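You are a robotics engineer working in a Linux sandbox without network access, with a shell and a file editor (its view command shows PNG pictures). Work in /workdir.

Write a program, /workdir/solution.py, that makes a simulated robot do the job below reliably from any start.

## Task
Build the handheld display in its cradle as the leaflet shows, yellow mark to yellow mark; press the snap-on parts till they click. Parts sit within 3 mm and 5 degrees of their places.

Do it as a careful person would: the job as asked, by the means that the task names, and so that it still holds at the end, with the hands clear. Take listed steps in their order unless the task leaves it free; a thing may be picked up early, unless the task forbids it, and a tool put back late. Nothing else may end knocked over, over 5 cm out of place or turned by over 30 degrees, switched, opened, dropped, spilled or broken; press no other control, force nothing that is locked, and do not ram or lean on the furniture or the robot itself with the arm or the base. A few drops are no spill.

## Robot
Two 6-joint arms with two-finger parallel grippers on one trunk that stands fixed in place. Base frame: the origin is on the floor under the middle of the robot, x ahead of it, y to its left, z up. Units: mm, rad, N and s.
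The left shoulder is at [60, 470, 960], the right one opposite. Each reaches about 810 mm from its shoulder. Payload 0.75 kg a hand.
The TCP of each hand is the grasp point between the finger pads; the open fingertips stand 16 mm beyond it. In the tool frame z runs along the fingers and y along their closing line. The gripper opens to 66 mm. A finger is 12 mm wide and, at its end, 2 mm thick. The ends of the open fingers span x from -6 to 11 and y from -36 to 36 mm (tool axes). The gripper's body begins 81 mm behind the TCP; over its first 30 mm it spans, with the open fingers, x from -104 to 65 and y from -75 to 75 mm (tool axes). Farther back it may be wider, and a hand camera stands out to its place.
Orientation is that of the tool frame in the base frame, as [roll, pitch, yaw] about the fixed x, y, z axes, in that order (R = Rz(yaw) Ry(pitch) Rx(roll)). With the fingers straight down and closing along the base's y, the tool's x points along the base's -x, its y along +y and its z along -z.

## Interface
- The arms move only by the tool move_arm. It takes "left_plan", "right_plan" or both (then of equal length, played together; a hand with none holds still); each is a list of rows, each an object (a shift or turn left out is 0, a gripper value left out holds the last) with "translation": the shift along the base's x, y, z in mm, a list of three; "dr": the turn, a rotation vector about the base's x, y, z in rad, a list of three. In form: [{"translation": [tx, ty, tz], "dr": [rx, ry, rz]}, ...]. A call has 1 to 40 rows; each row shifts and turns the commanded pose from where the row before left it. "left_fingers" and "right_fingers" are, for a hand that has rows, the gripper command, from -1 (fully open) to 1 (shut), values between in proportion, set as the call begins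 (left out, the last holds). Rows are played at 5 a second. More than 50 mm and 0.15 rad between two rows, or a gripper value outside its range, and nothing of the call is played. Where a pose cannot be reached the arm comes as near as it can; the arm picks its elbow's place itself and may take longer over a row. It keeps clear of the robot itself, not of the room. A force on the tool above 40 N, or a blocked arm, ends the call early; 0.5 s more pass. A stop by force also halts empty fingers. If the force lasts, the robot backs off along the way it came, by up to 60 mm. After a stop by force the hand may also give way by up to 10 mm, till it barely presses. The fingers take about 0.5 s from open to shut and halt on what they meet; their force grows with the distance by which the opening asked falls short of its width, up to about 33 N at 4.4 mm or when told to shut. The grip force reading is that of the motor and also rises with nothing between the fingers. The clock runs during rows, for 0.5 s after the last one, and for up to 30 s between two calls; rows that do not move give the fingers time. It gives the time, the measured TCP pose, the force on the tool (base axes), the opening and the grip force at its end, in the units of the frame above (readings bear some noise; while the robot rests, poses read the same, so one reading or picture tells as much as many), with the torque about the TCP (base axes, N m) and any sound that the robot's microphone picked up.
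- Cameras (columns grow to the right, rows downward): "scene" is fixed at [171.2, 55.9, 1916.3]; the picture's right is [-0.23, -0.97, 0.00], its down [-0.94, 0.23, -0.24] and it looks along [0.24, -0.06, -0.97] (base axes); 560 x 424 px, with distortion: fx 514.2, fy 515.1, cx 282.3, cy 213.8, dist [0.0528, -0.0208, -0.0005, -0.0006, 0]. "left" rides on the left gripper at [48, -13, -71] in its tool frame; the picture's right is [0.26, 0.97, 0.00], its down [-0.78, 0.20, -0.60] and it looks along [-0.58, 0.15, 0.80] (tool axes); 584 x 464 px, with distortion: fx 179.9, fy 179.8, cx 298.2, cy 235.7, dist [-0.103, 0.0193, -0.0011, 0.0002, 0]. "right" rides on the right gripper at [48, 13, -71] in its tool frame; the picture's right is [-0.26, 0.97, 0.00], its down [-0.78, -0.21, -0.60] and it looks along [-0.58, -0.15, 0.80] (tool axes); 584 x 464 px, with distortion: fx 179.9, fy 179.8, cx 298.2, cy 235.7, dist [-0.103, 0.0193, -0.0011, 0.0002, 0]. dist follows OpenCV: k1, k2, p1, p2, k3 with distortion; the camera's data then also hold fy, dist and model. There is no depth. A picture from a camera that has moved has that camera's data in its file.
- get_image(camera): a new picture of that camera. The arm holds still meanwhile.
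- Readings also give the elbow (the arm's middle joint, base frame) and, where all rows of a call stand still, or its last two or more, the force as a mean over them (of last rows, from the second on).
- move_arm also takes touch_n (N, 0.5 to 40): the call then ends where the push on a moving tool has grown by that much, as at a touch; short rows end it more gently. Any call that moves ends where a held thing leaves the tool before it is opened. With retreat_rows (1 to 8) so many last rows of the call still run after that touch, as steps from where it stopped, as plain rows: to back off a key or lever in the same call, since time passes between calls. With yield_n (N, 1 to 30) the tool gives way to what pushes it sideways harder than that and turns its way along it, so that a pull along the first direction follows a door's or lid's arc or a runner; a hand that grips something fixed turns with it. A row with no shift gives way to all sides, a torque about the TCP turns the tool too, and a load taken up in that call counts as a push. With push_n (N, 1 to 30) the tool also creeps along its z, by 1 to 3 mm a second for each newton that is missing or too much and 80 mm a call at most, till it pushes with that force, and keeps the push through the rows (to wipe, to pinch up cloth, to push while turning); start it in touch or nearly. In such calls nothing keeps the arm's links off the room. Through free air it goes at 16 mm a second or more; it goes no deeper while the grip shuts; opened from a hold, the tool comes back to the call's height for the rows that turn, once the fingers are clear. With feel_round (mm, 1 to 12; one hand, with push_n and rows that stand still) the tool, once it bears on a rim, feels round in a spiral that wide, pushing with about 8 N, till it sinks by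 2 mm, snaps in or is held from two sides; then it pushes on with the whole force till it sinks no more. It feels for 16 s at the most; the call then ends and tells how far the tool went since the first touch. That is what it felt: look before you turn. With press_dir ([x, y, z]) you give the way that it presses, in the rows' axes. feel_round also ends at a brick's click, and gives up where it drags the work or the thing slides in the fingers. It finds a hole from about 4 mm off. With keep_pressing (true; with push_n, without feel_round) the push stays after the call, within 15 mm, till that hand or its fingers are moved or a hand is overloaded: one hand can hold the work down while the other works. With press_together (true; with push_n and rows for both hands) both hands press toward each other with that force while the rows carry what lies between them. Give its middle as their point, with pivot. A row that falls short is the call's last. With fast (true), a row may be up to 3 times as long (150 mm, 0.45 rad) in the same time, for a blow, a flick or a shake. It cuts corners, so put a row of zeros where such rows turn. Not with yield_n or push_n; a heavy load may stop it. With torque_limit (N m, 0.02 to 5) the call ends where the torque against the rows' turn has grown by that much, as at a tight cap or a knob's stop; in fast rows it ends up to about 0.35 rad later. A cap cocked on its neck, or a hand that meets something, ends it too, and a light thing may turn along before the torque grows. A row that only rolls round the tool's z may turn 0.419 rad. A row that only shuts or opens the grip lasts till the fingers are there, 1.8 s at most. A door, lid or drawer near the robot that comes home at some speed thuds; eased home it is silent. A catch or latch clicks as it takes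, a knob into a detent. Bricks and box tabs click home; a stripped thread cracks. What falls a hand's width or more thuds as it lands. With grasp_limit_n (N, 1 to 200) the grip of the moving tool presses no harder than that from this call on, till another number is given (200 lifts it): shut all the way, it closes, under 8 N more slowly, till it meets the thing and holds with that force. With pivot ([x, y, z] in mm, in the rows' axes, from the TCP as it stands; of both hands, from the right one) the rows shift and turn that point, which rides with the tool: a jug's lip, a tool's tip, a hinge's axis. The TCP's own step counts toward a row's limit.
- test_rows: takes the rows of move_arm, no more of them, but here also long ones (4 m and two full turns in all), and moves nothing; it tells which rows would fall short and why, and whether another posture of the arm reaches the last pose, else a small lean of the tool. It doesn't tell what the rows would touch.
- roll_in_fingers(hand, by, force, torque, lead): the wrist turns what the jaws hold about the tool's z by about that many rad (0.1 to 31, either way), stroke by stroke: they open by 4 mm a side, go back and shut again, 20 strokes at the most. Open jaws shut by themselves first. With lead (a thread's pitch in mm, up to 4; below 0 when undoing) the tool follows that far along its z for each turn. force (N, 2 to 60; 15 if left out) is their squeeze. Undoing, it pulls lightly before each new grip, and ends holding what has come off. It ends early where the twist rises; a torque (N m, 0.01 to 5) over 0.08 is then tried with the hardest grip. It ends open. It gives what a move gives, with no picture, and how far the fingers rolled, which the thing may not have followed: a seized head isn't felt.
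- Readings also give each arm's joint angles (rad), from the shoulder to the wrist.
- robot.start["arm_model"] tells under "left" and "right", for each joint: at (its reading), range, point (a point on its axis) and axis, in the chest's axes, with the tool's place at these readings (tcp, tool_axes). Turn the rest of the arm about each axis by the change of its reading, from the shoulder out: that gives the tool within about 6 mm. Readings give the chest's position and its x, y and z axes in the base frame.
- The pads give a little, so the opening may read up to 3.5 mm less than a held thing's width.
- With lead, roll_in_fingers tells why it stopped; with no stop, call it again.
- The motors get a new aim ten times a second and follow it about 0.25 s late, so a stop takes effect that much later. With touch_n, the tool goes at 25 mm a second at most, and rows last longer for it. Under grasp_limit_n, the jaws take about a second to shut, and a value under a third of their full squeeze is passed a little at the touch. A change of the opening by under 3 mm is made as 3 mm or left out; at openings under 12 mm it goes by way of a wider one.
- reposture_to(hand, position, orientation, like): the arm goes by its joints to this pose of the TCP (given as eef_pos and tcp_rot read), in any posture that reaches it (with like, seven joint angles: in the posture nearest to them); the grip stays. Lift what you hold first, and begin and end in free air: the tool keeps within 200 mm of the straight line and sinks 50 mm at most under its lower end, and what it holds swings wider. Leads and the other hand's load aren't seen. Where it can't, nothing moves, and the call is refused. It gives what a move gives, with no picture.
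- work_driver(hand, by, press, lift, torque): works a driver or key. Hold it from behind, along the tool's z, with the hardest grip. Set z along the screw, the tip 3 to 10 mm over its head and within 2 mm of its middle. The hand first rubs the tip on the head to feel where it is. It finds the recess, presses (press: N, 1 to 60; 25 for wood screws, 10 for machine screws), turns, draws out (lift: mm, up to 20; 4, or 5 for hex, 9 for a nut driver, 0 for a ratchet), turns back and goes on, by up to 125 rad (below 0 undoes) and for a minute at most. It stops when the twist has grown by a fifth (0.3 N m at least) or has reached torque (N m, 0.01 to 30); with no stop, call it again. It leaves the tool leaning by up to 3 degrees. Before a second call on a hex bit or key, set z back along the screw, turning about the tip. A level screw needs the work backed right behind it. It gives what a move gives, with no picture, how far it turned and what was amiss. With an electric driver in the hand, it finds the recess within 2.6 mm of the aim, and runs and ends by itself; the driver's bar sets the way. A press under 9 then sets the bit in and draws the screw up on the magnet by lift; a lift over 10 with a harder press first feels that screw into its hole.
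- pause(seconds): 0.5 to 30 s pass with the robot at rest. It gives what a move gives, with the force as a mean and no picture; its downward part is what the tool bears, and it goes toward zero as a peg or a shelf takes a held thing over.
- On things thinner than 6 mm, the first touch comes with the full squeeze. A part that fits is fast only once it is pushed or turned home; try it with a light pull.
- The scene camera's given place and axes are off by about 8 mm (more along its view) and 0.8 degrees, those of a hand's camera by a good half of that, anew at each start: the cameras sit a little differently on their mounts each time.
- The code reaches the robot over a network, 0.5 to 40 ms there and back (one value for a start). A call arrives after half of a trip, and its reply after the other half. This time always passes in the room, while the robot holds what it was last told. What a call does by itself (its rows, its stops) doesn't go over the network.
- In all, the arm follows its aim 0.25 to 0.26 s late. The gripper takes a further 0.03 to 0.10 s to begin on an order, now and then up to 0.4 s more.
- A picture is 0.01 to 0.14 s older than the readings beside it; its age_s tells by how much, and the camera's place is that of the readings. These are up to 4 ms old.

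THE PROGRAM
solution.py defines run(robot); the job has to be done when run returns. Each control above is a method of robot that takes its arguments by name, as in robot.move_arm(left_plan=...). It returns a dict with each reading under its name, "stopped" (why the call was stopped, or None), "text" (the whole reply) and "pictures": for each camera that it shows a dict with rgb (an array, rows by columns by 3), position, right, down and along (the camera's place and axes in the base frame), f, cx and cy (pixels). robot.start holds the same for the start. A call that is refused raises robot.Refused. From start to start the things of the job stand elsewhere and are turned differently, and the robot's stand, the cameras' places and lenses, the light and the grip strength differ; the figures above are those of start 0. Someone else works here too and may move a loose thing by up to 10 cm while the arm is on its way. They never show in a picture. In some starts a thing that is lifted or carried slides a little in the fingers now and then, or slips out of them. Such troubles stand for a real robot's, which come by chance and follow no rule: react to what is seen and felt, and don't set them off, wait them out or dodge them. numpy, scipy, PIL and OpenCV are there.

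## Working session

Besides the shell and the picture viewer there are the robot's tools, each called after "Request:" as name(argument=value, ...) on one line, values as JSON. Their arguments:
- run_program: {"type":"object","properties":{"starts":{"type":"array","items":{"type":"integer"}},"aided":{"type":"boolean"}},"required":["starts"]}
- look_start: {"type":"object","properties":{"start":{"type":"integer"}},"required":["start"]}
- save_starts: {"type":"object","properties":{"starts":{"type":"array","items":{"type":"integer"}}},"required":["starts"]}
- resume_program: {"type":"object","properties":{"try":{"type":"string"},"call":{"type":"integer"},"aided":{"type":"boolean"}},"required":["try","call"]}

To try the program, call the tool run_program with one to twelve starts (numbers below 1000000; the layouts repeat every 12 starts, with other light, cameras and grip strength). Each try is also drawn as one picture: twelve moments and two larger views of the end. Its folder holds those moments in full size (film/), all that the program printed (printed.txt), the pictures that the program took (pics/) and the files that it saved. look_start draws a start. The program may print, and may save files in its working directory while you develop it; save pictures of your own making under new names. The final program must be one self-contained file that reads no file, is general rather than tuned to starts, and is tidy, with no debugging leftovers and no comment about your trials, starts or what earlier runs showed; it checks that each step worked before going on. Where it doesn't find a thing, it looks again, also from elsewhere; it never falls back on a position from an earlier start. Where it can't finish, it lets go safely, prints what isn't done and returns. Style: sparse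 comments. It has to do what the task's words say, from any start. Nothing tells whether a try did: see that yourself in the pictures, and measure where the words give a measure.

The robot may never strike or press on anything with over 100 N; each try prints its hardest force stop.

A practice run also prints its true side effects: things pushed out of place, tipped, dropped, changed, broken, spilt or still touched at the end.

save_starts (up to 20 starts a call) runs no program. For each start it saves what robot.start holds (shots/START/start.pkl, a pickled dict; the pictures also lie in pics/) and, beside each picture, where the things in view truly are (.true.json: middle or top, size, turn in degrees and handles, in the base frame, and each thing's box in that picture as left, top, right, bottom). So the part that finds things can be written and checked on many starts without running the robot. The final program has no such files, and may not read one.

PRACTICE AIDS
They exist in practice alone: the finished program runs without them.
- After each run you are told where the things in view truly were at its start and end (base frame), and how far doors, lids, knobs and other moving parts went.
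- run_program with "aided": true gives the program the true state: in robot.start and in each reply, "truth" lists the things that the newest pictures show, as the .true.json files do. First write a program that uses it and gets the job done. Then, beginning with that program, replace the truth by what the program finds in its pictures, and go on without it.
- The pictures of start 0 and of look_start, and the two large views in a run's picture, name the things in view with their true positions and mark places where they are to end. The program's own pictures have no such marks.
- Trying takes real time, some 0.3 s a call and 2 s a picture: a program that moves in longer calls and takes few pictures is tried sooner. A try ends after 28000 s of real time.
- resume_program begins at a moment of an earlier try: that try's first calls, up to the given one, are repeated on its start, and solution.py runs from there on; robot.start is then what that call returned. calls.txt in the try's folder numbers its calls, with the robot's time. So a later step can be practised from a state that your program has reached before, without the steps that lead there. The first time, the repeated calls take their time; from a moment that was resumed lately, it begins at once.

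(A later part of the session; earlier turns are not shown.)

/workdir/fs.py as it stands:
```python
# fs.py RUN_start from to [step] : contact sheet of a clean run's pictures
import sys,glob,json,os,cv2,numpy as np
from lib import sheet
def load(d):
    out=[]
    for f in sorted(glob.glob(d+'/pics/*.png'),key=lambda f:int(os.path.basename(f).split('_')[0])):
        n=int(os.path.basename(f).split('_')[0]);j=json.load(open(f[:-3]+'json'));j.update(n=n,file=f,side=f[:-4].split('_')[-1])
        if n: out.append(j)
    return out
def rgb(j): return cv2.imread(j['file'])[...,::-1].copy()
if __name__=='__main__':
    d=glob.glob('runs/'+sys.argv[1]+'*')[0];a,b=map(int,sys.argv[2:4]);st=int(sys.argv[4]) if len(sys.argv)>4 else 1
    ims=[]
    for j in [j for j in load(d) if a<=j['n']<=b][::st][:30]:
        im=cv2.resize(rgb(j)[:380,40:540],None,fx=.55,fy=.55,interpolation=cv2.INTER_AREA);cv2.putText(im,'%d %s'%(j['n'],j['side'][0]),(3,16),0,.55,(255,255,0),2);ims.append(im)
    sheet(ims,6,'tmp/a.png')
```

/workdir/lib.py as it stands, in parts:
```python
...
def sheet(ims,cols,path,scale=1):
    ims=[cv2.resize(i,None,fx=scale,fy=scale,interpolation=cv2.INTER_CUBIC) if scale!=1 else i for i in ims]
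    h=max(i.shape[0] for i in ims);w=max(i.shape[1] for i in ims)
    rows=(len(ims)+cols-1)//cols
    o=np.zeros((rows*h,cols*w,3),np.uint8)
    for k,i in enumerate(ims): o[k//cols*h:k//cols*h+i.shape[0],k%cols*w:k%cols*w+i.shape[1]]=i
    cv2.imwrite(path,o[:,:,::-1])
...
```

View /workdir/tmp/a.png

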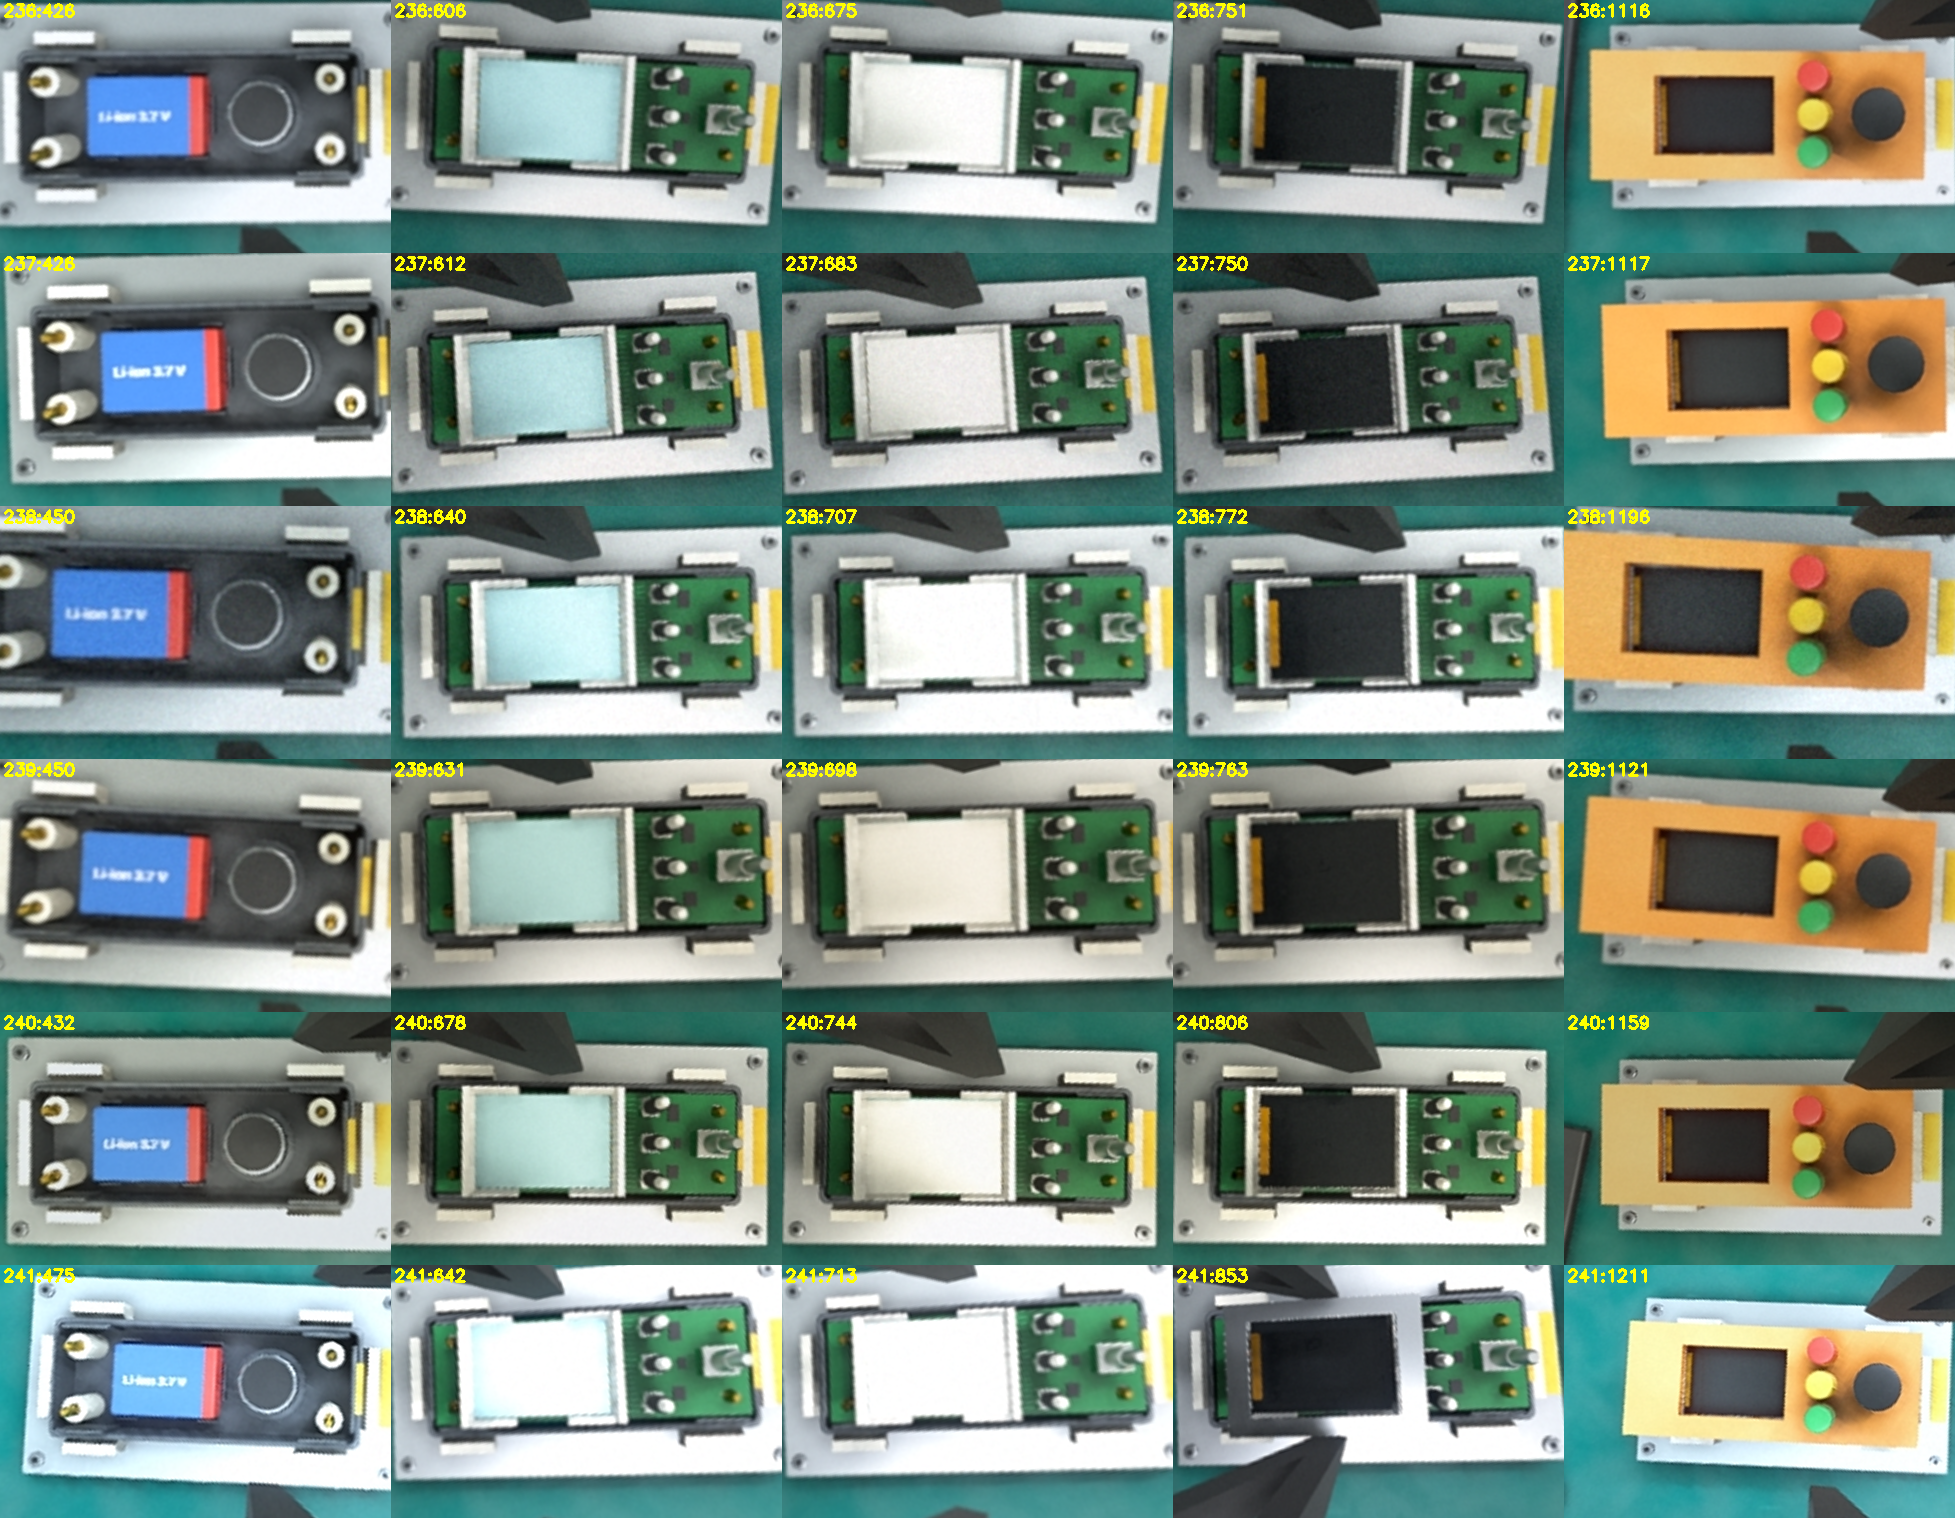

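View /workdir/tmp/b.png

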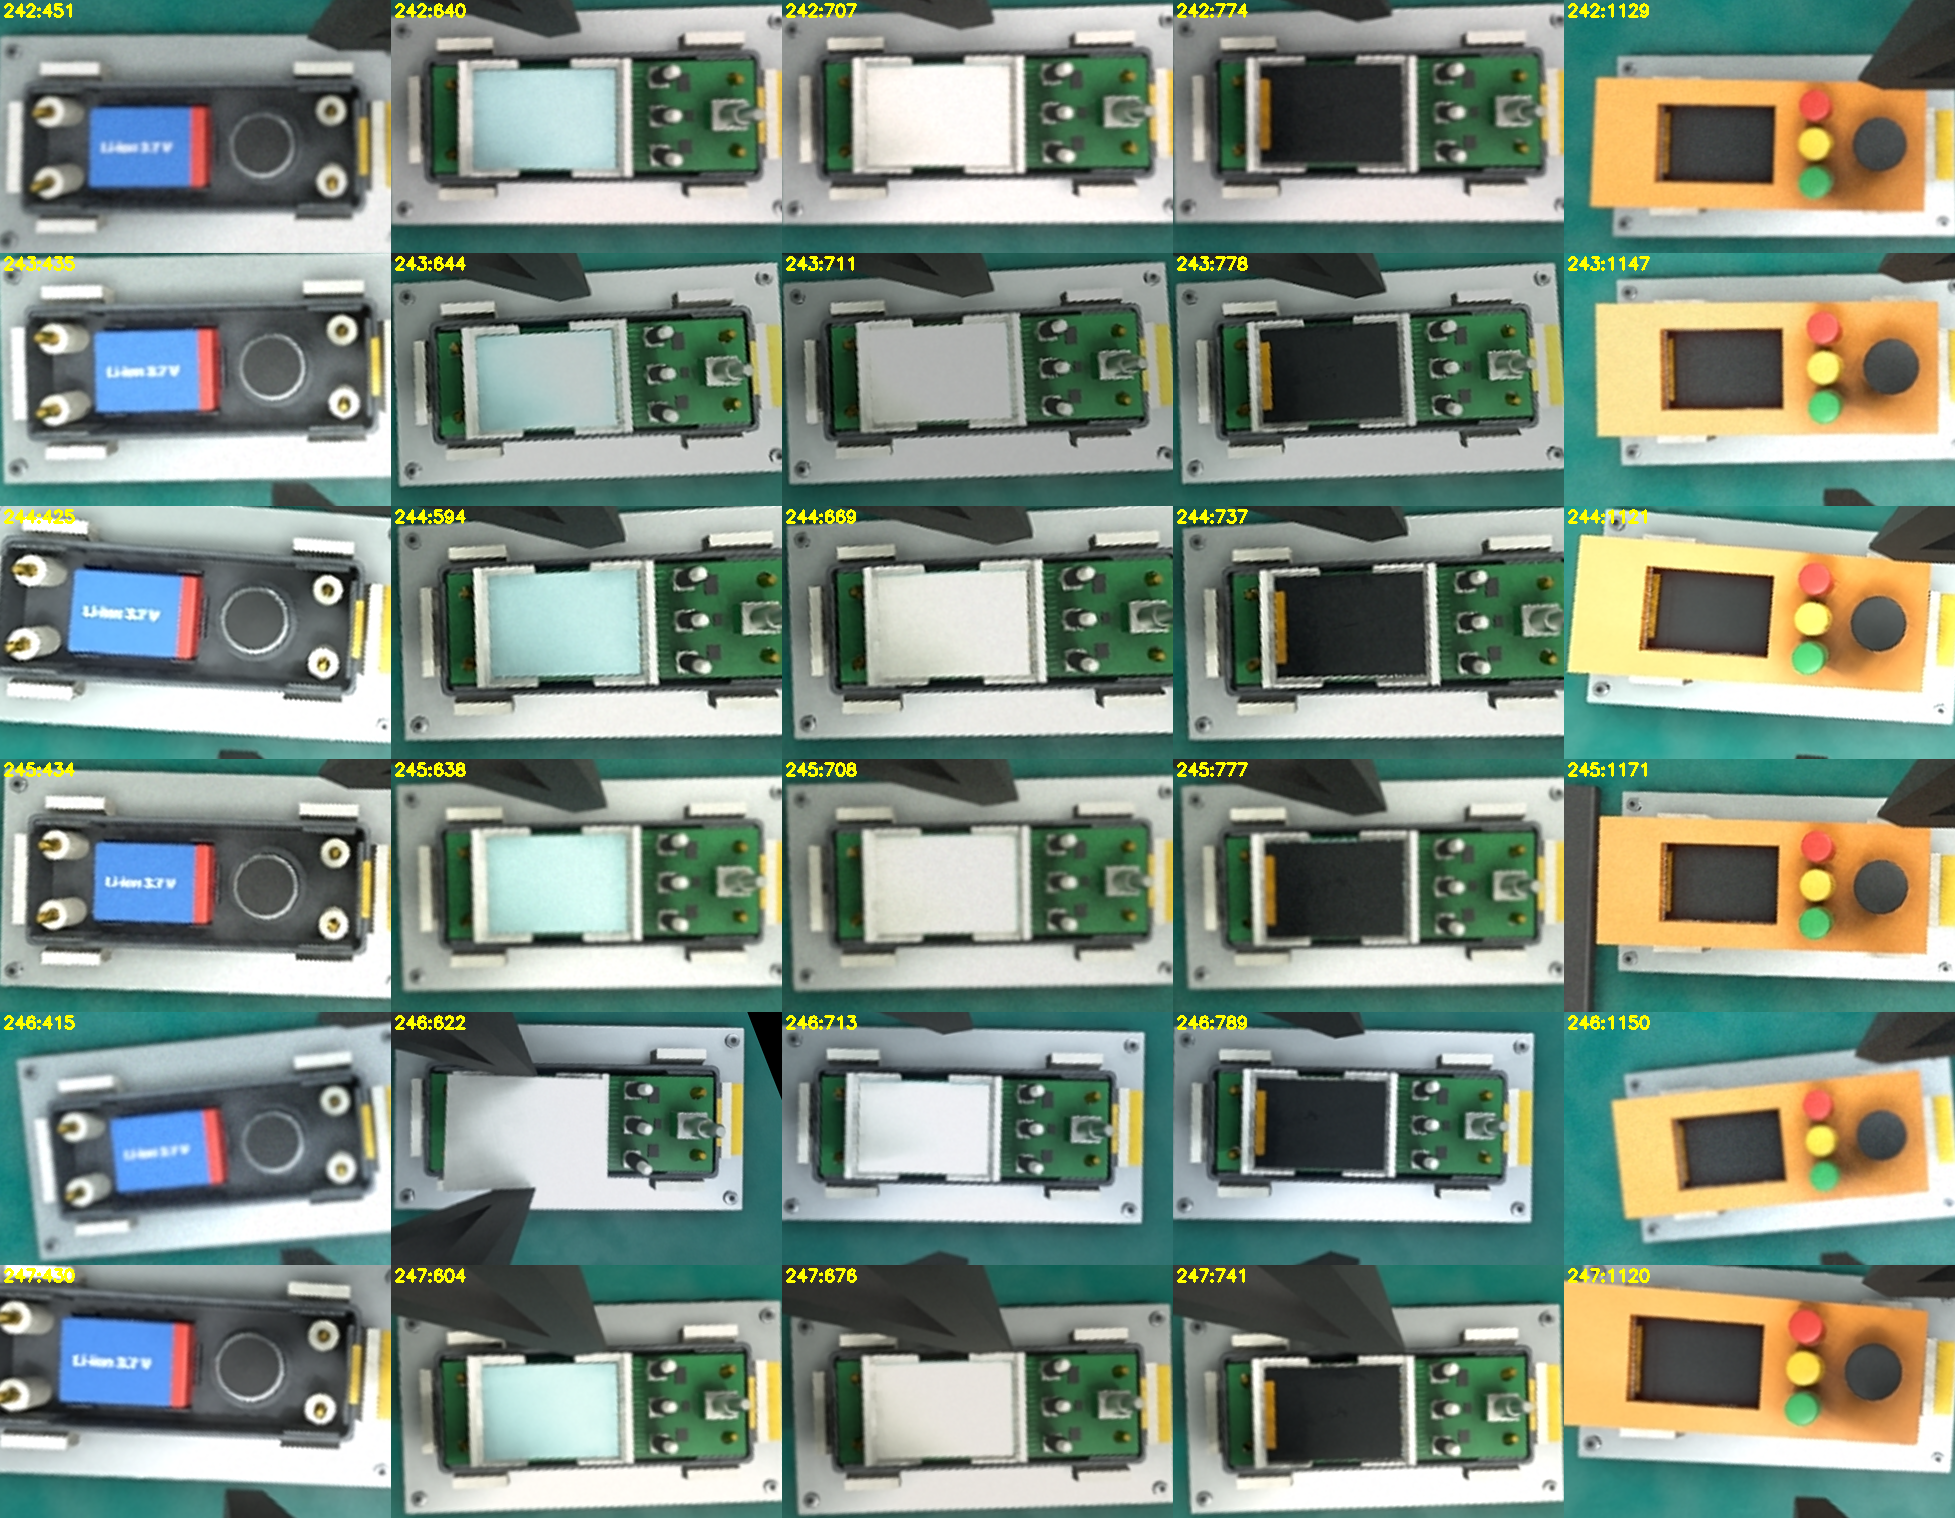

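```bash
cd /workdir && cat > vs3.py <<'EOF'
import sys,glob,cv2
from fs import load,rgb
from lib import sheet
ims=[]
for spec in sys.argv[2:]:
    s,a,b,st=map(int,spec.split(':'));d=glob.glob('runs/064_start%d'%s)[0]
    for j in [j for j in load(d) if a<=j['n']<=b][::st]:
        im=cv2.resize(rgb(j)[:380,40:540],None,fx=.5,fy=.5,interpolation=cv2.INTER_AREA);cv2.putText(im,'%d:%d %s'%(s,j['n'],j['side'][0]),(3,16),0,.5,(255,255,0),2);ims.append(im)
sheet(ims,8,'tmp/%s.png'%sys.argv[1]);print(len(ims))
EOF
python3 vs3.py a 240:469:616:1 246:595:713:1; python3 vs3.py b 241:72:140:1 241:713:901:1; for d in runs/064_*; do echo $d $(grep -c reposture $d/calls.txt) $(grep reposture $d/calls.txt | awk '{printf "%s ",$1}'); done
```

```text
33
35
runs/064_start236 10 1 2 142 154 548 561 612 628 688 703
runs/064_start237 10 1 2 144 157 551 566 623 636 686 701
runs/064_start238 10 1 2 146 159 579 595 646 660 712 724
runs/064_start239 10 1 2 146 157 570 586 636 651 701 715
runs/064_start240 11 1 2 143 156 452 618 630 682 695 743 755
runs/064_start241 11 1 2 179 191 581 596 651 666 689 748 760
runs/064_start242 10 1 2 161 173 580 594 646 660 711 725
runs/064_start243 10 1 2 145 156 575 598 651 664 717 729
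runs/064_start244 10 1 2 148 160 535 549 604 622 676 689
runs/064_start245 10 1 2 157 170 581 592 646 660 715 728
runs/064_start246 10 1 2 139 151 534 550 651 666 726 740
runs/064_start247 10 1 2 139 150 545 559 613 629 681 693
```

View /workdir/tmp/a.png

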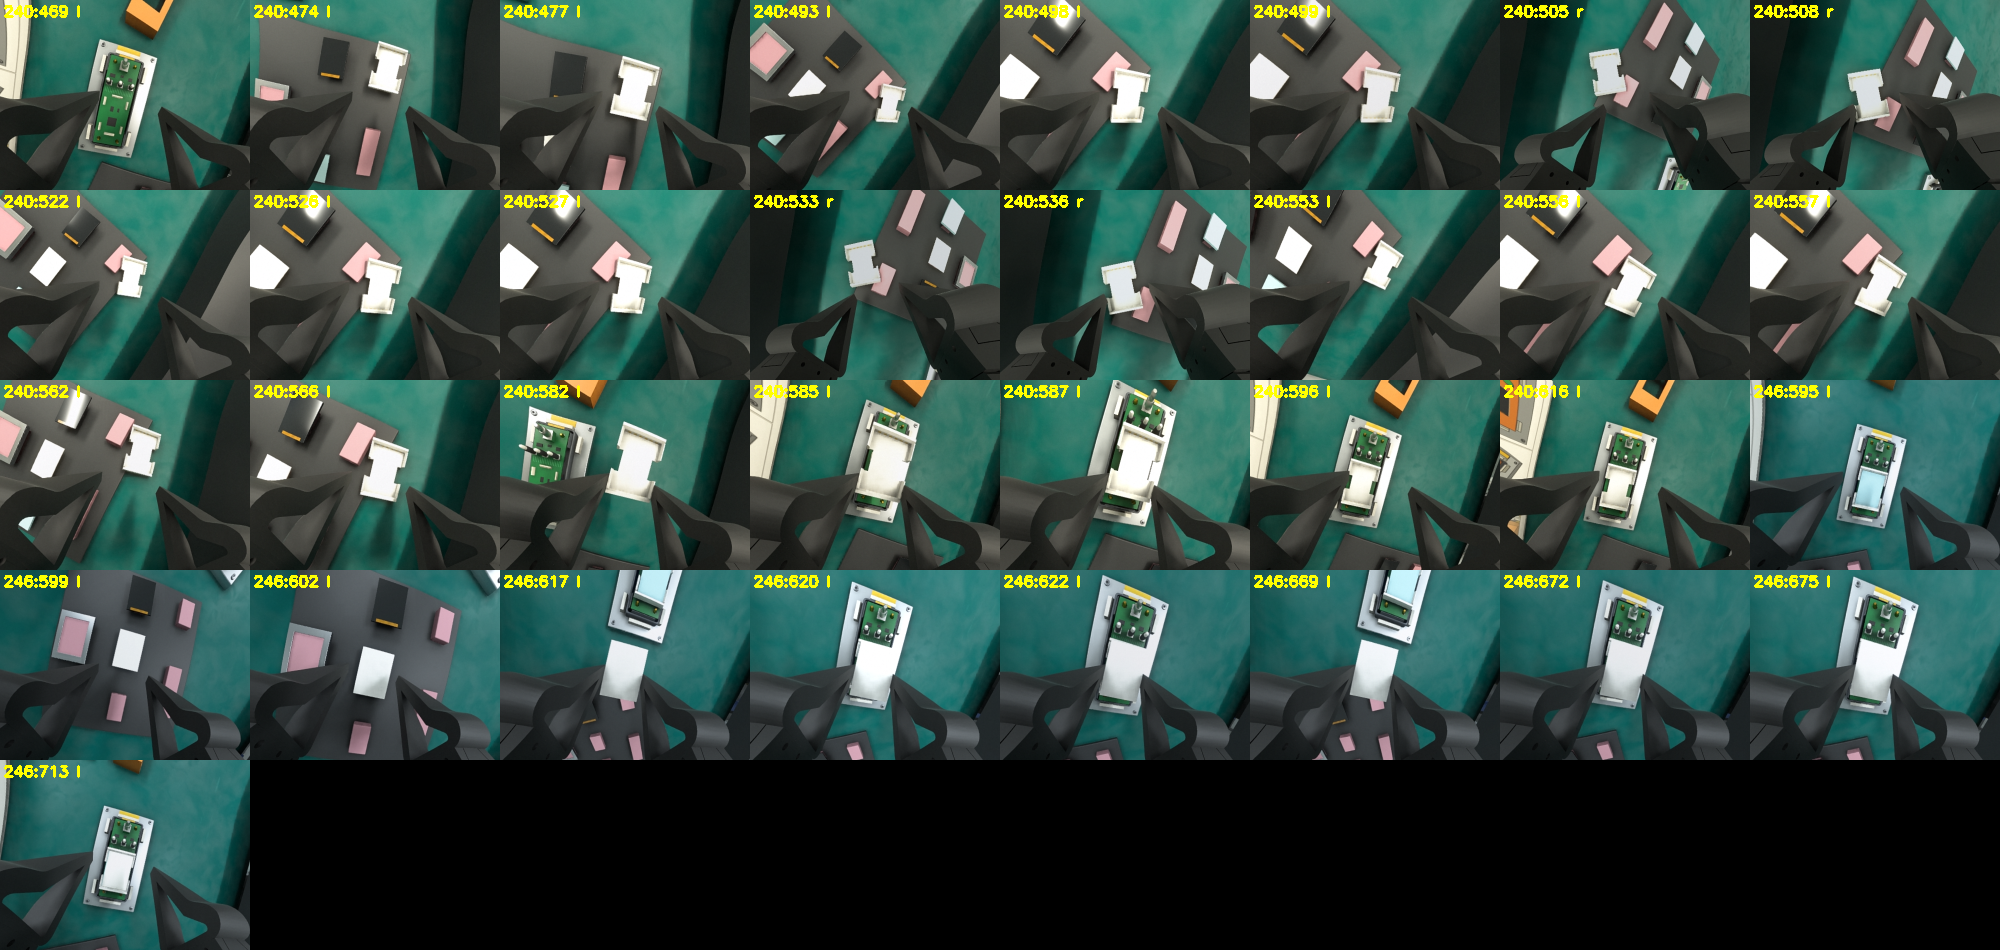

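View /workdir/tmp/b.png

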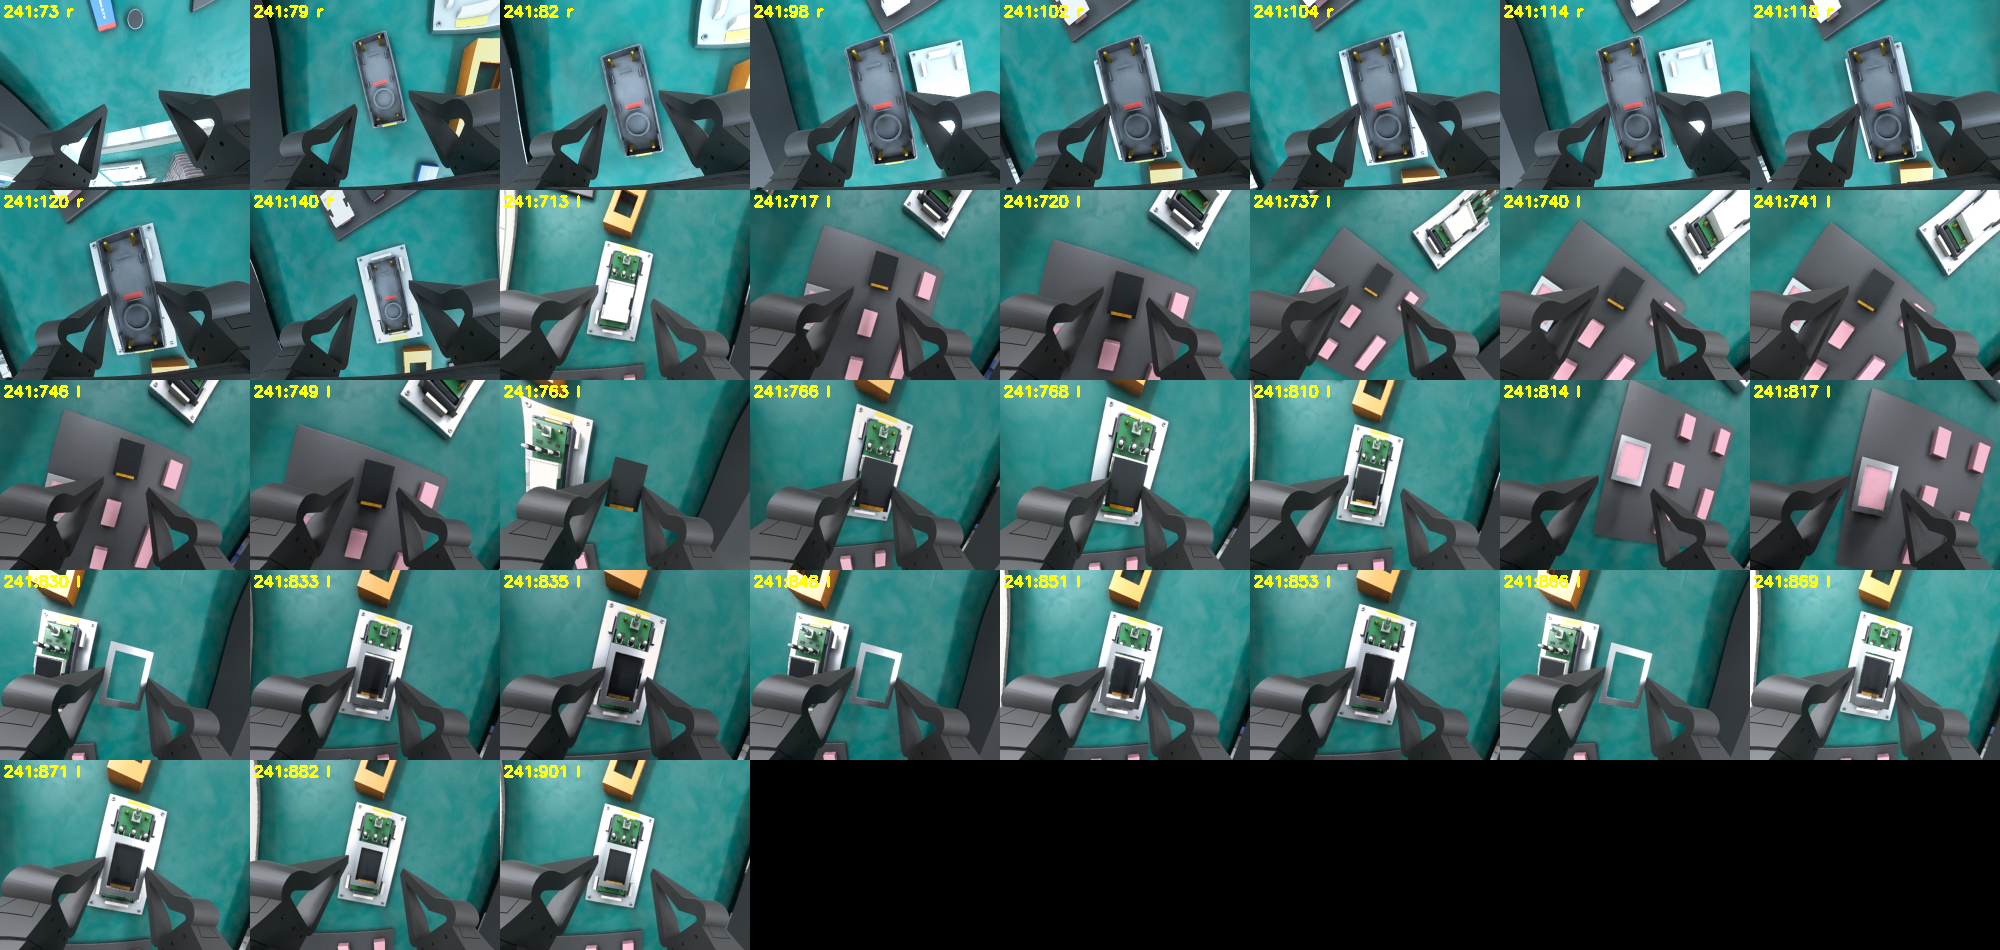

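```bash
cd /workdir && python3 vs3.py a 242:72:137:1 245:72:131:1 245:535:600:1 238:828:880:1 238:1108:1196:2; sed -n 448,454p runs/064_start240/calls.txt; sed -n 684,691p runs/064_start241/calls.txt; cmp solution.py runs/064_start247/solution.py && cmp solution.py tmp/final_c.py && echo same
```

```text
45
448 787.7 s move_arm
449 791.0 s move_arm
450 792.6 s move_arm
451 794.0 s move_arm
452 794.7 s reposture_to
453 796.6 s move_arm
454 796.6 s get_image
684 1080.3 s move_arm
685 1083.9 s move_arm
686 1087.7 s move_arm
687 1089.4 s move_arm
688 1090.8 s move_arm
689 1091.5 s reposture_to
690 1093.5 s move_arm
691 1094.8 s move_arm
same
```

View /workdir/tmp/a.png

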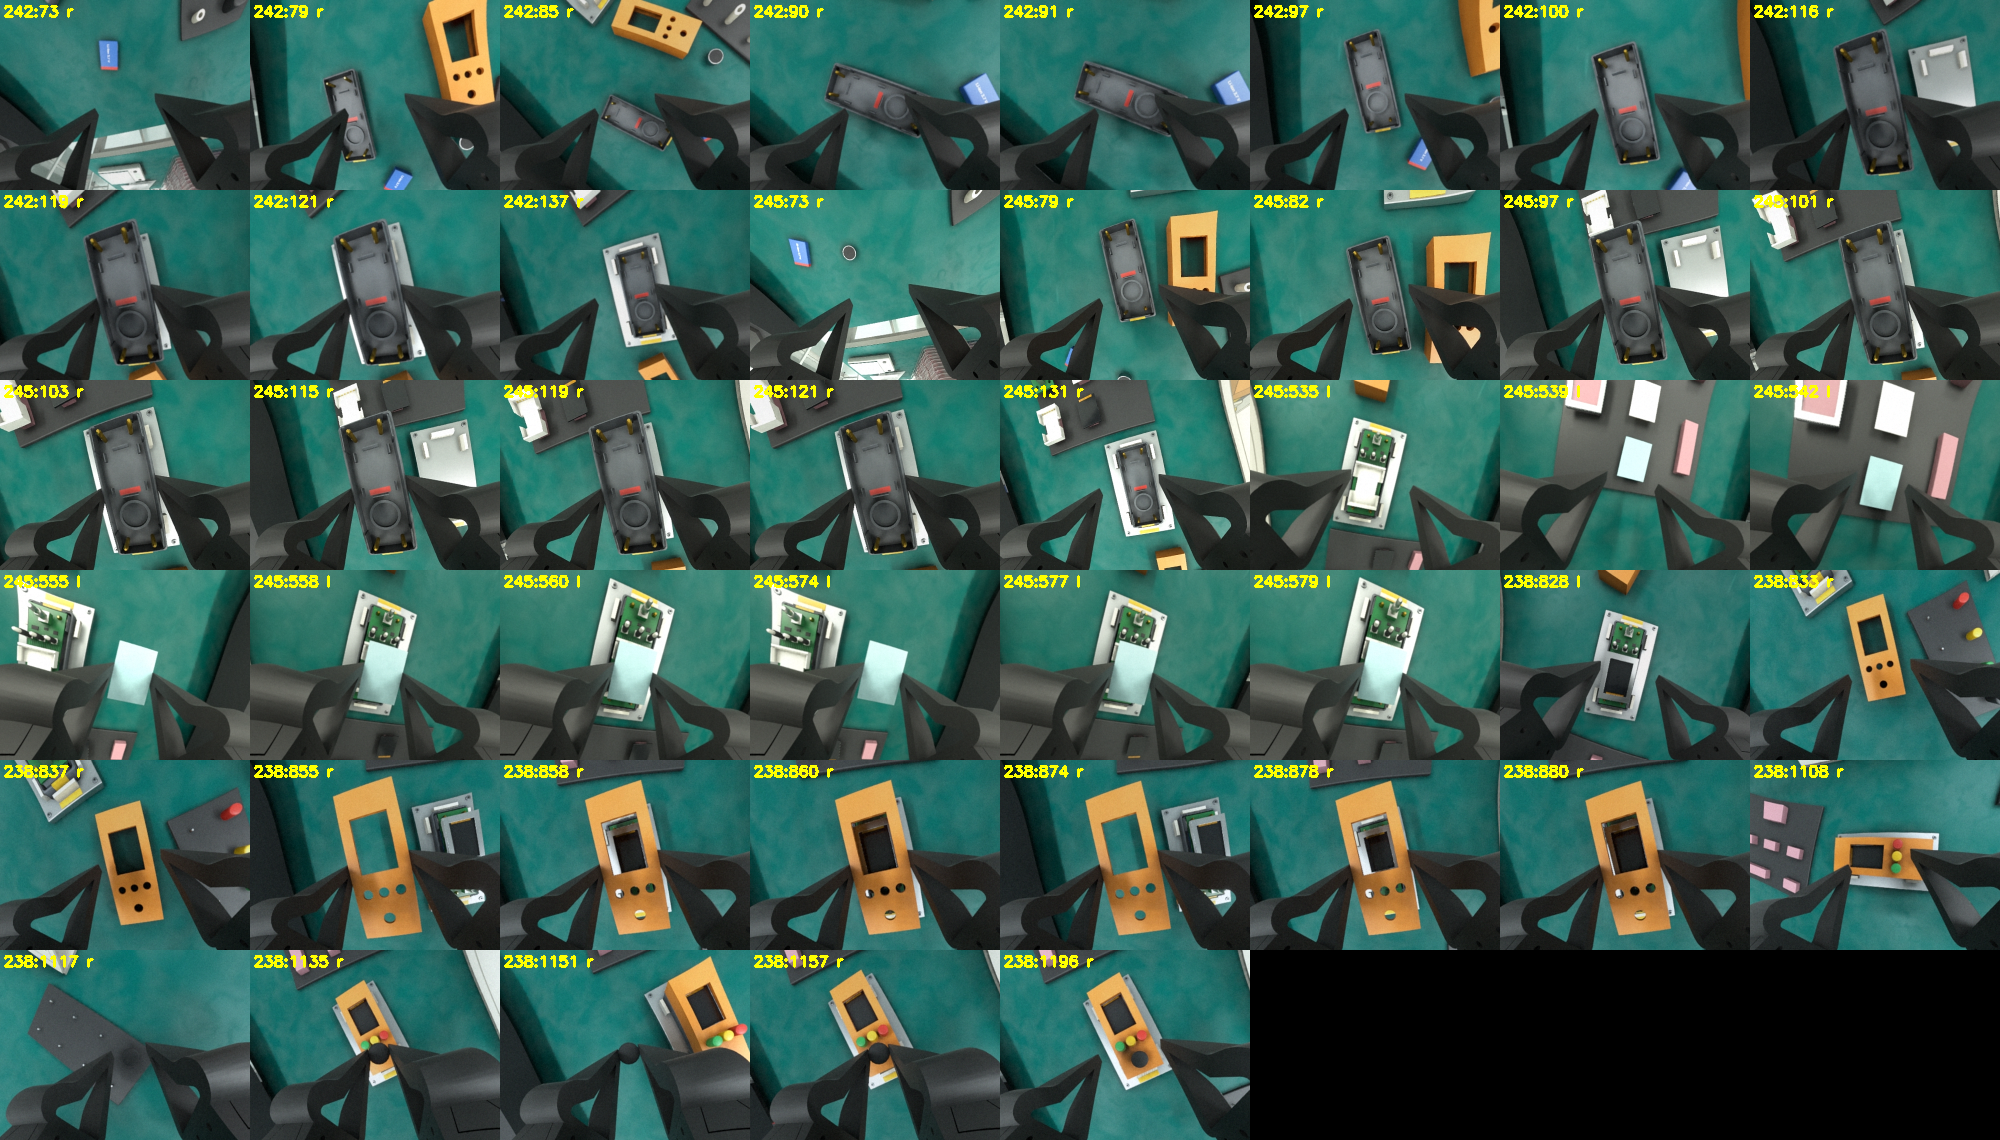

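View /workdir/runs/064_start240/film.png

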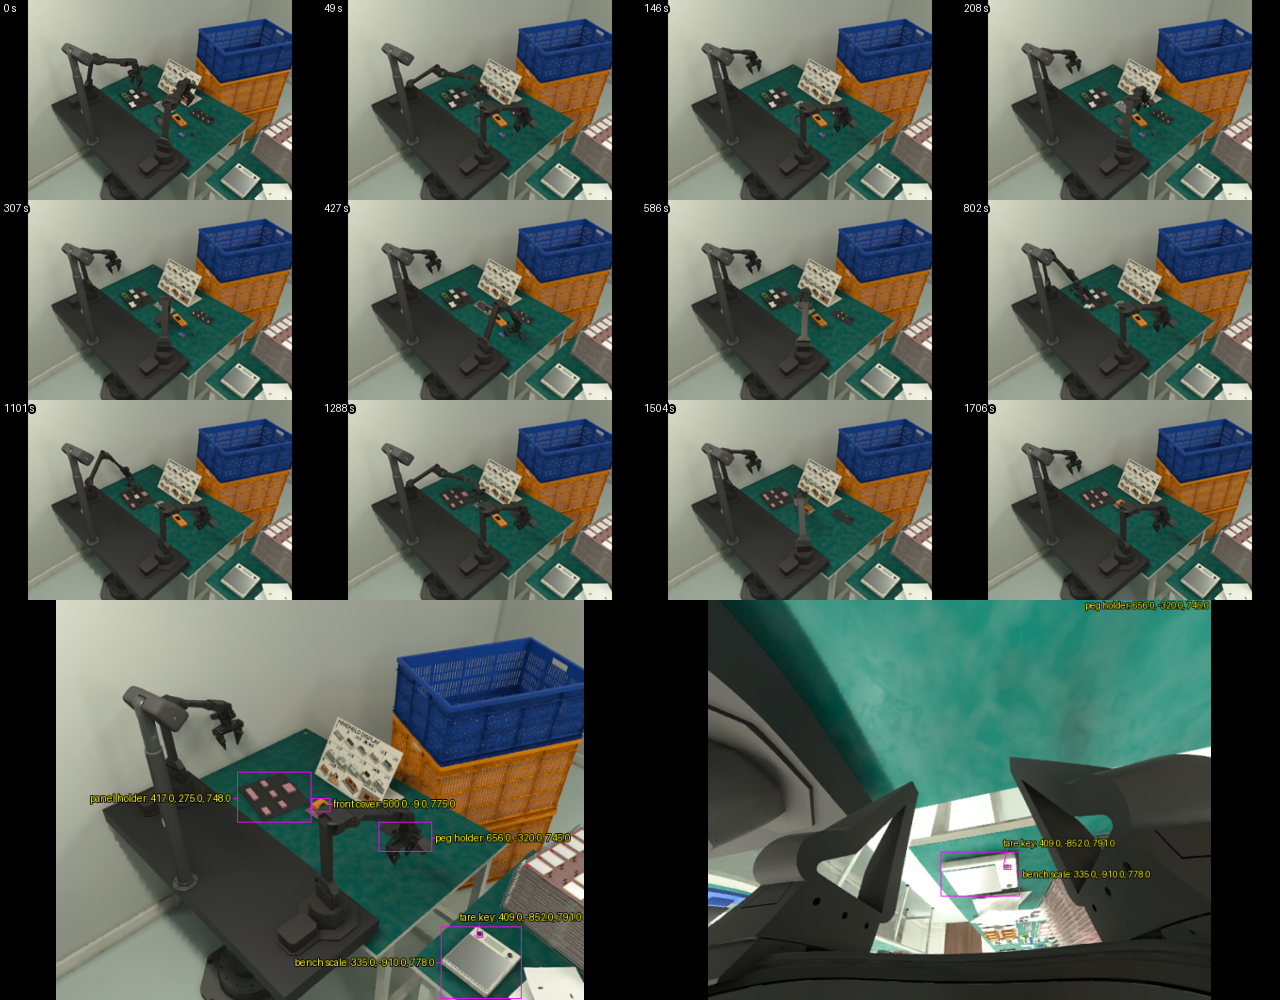

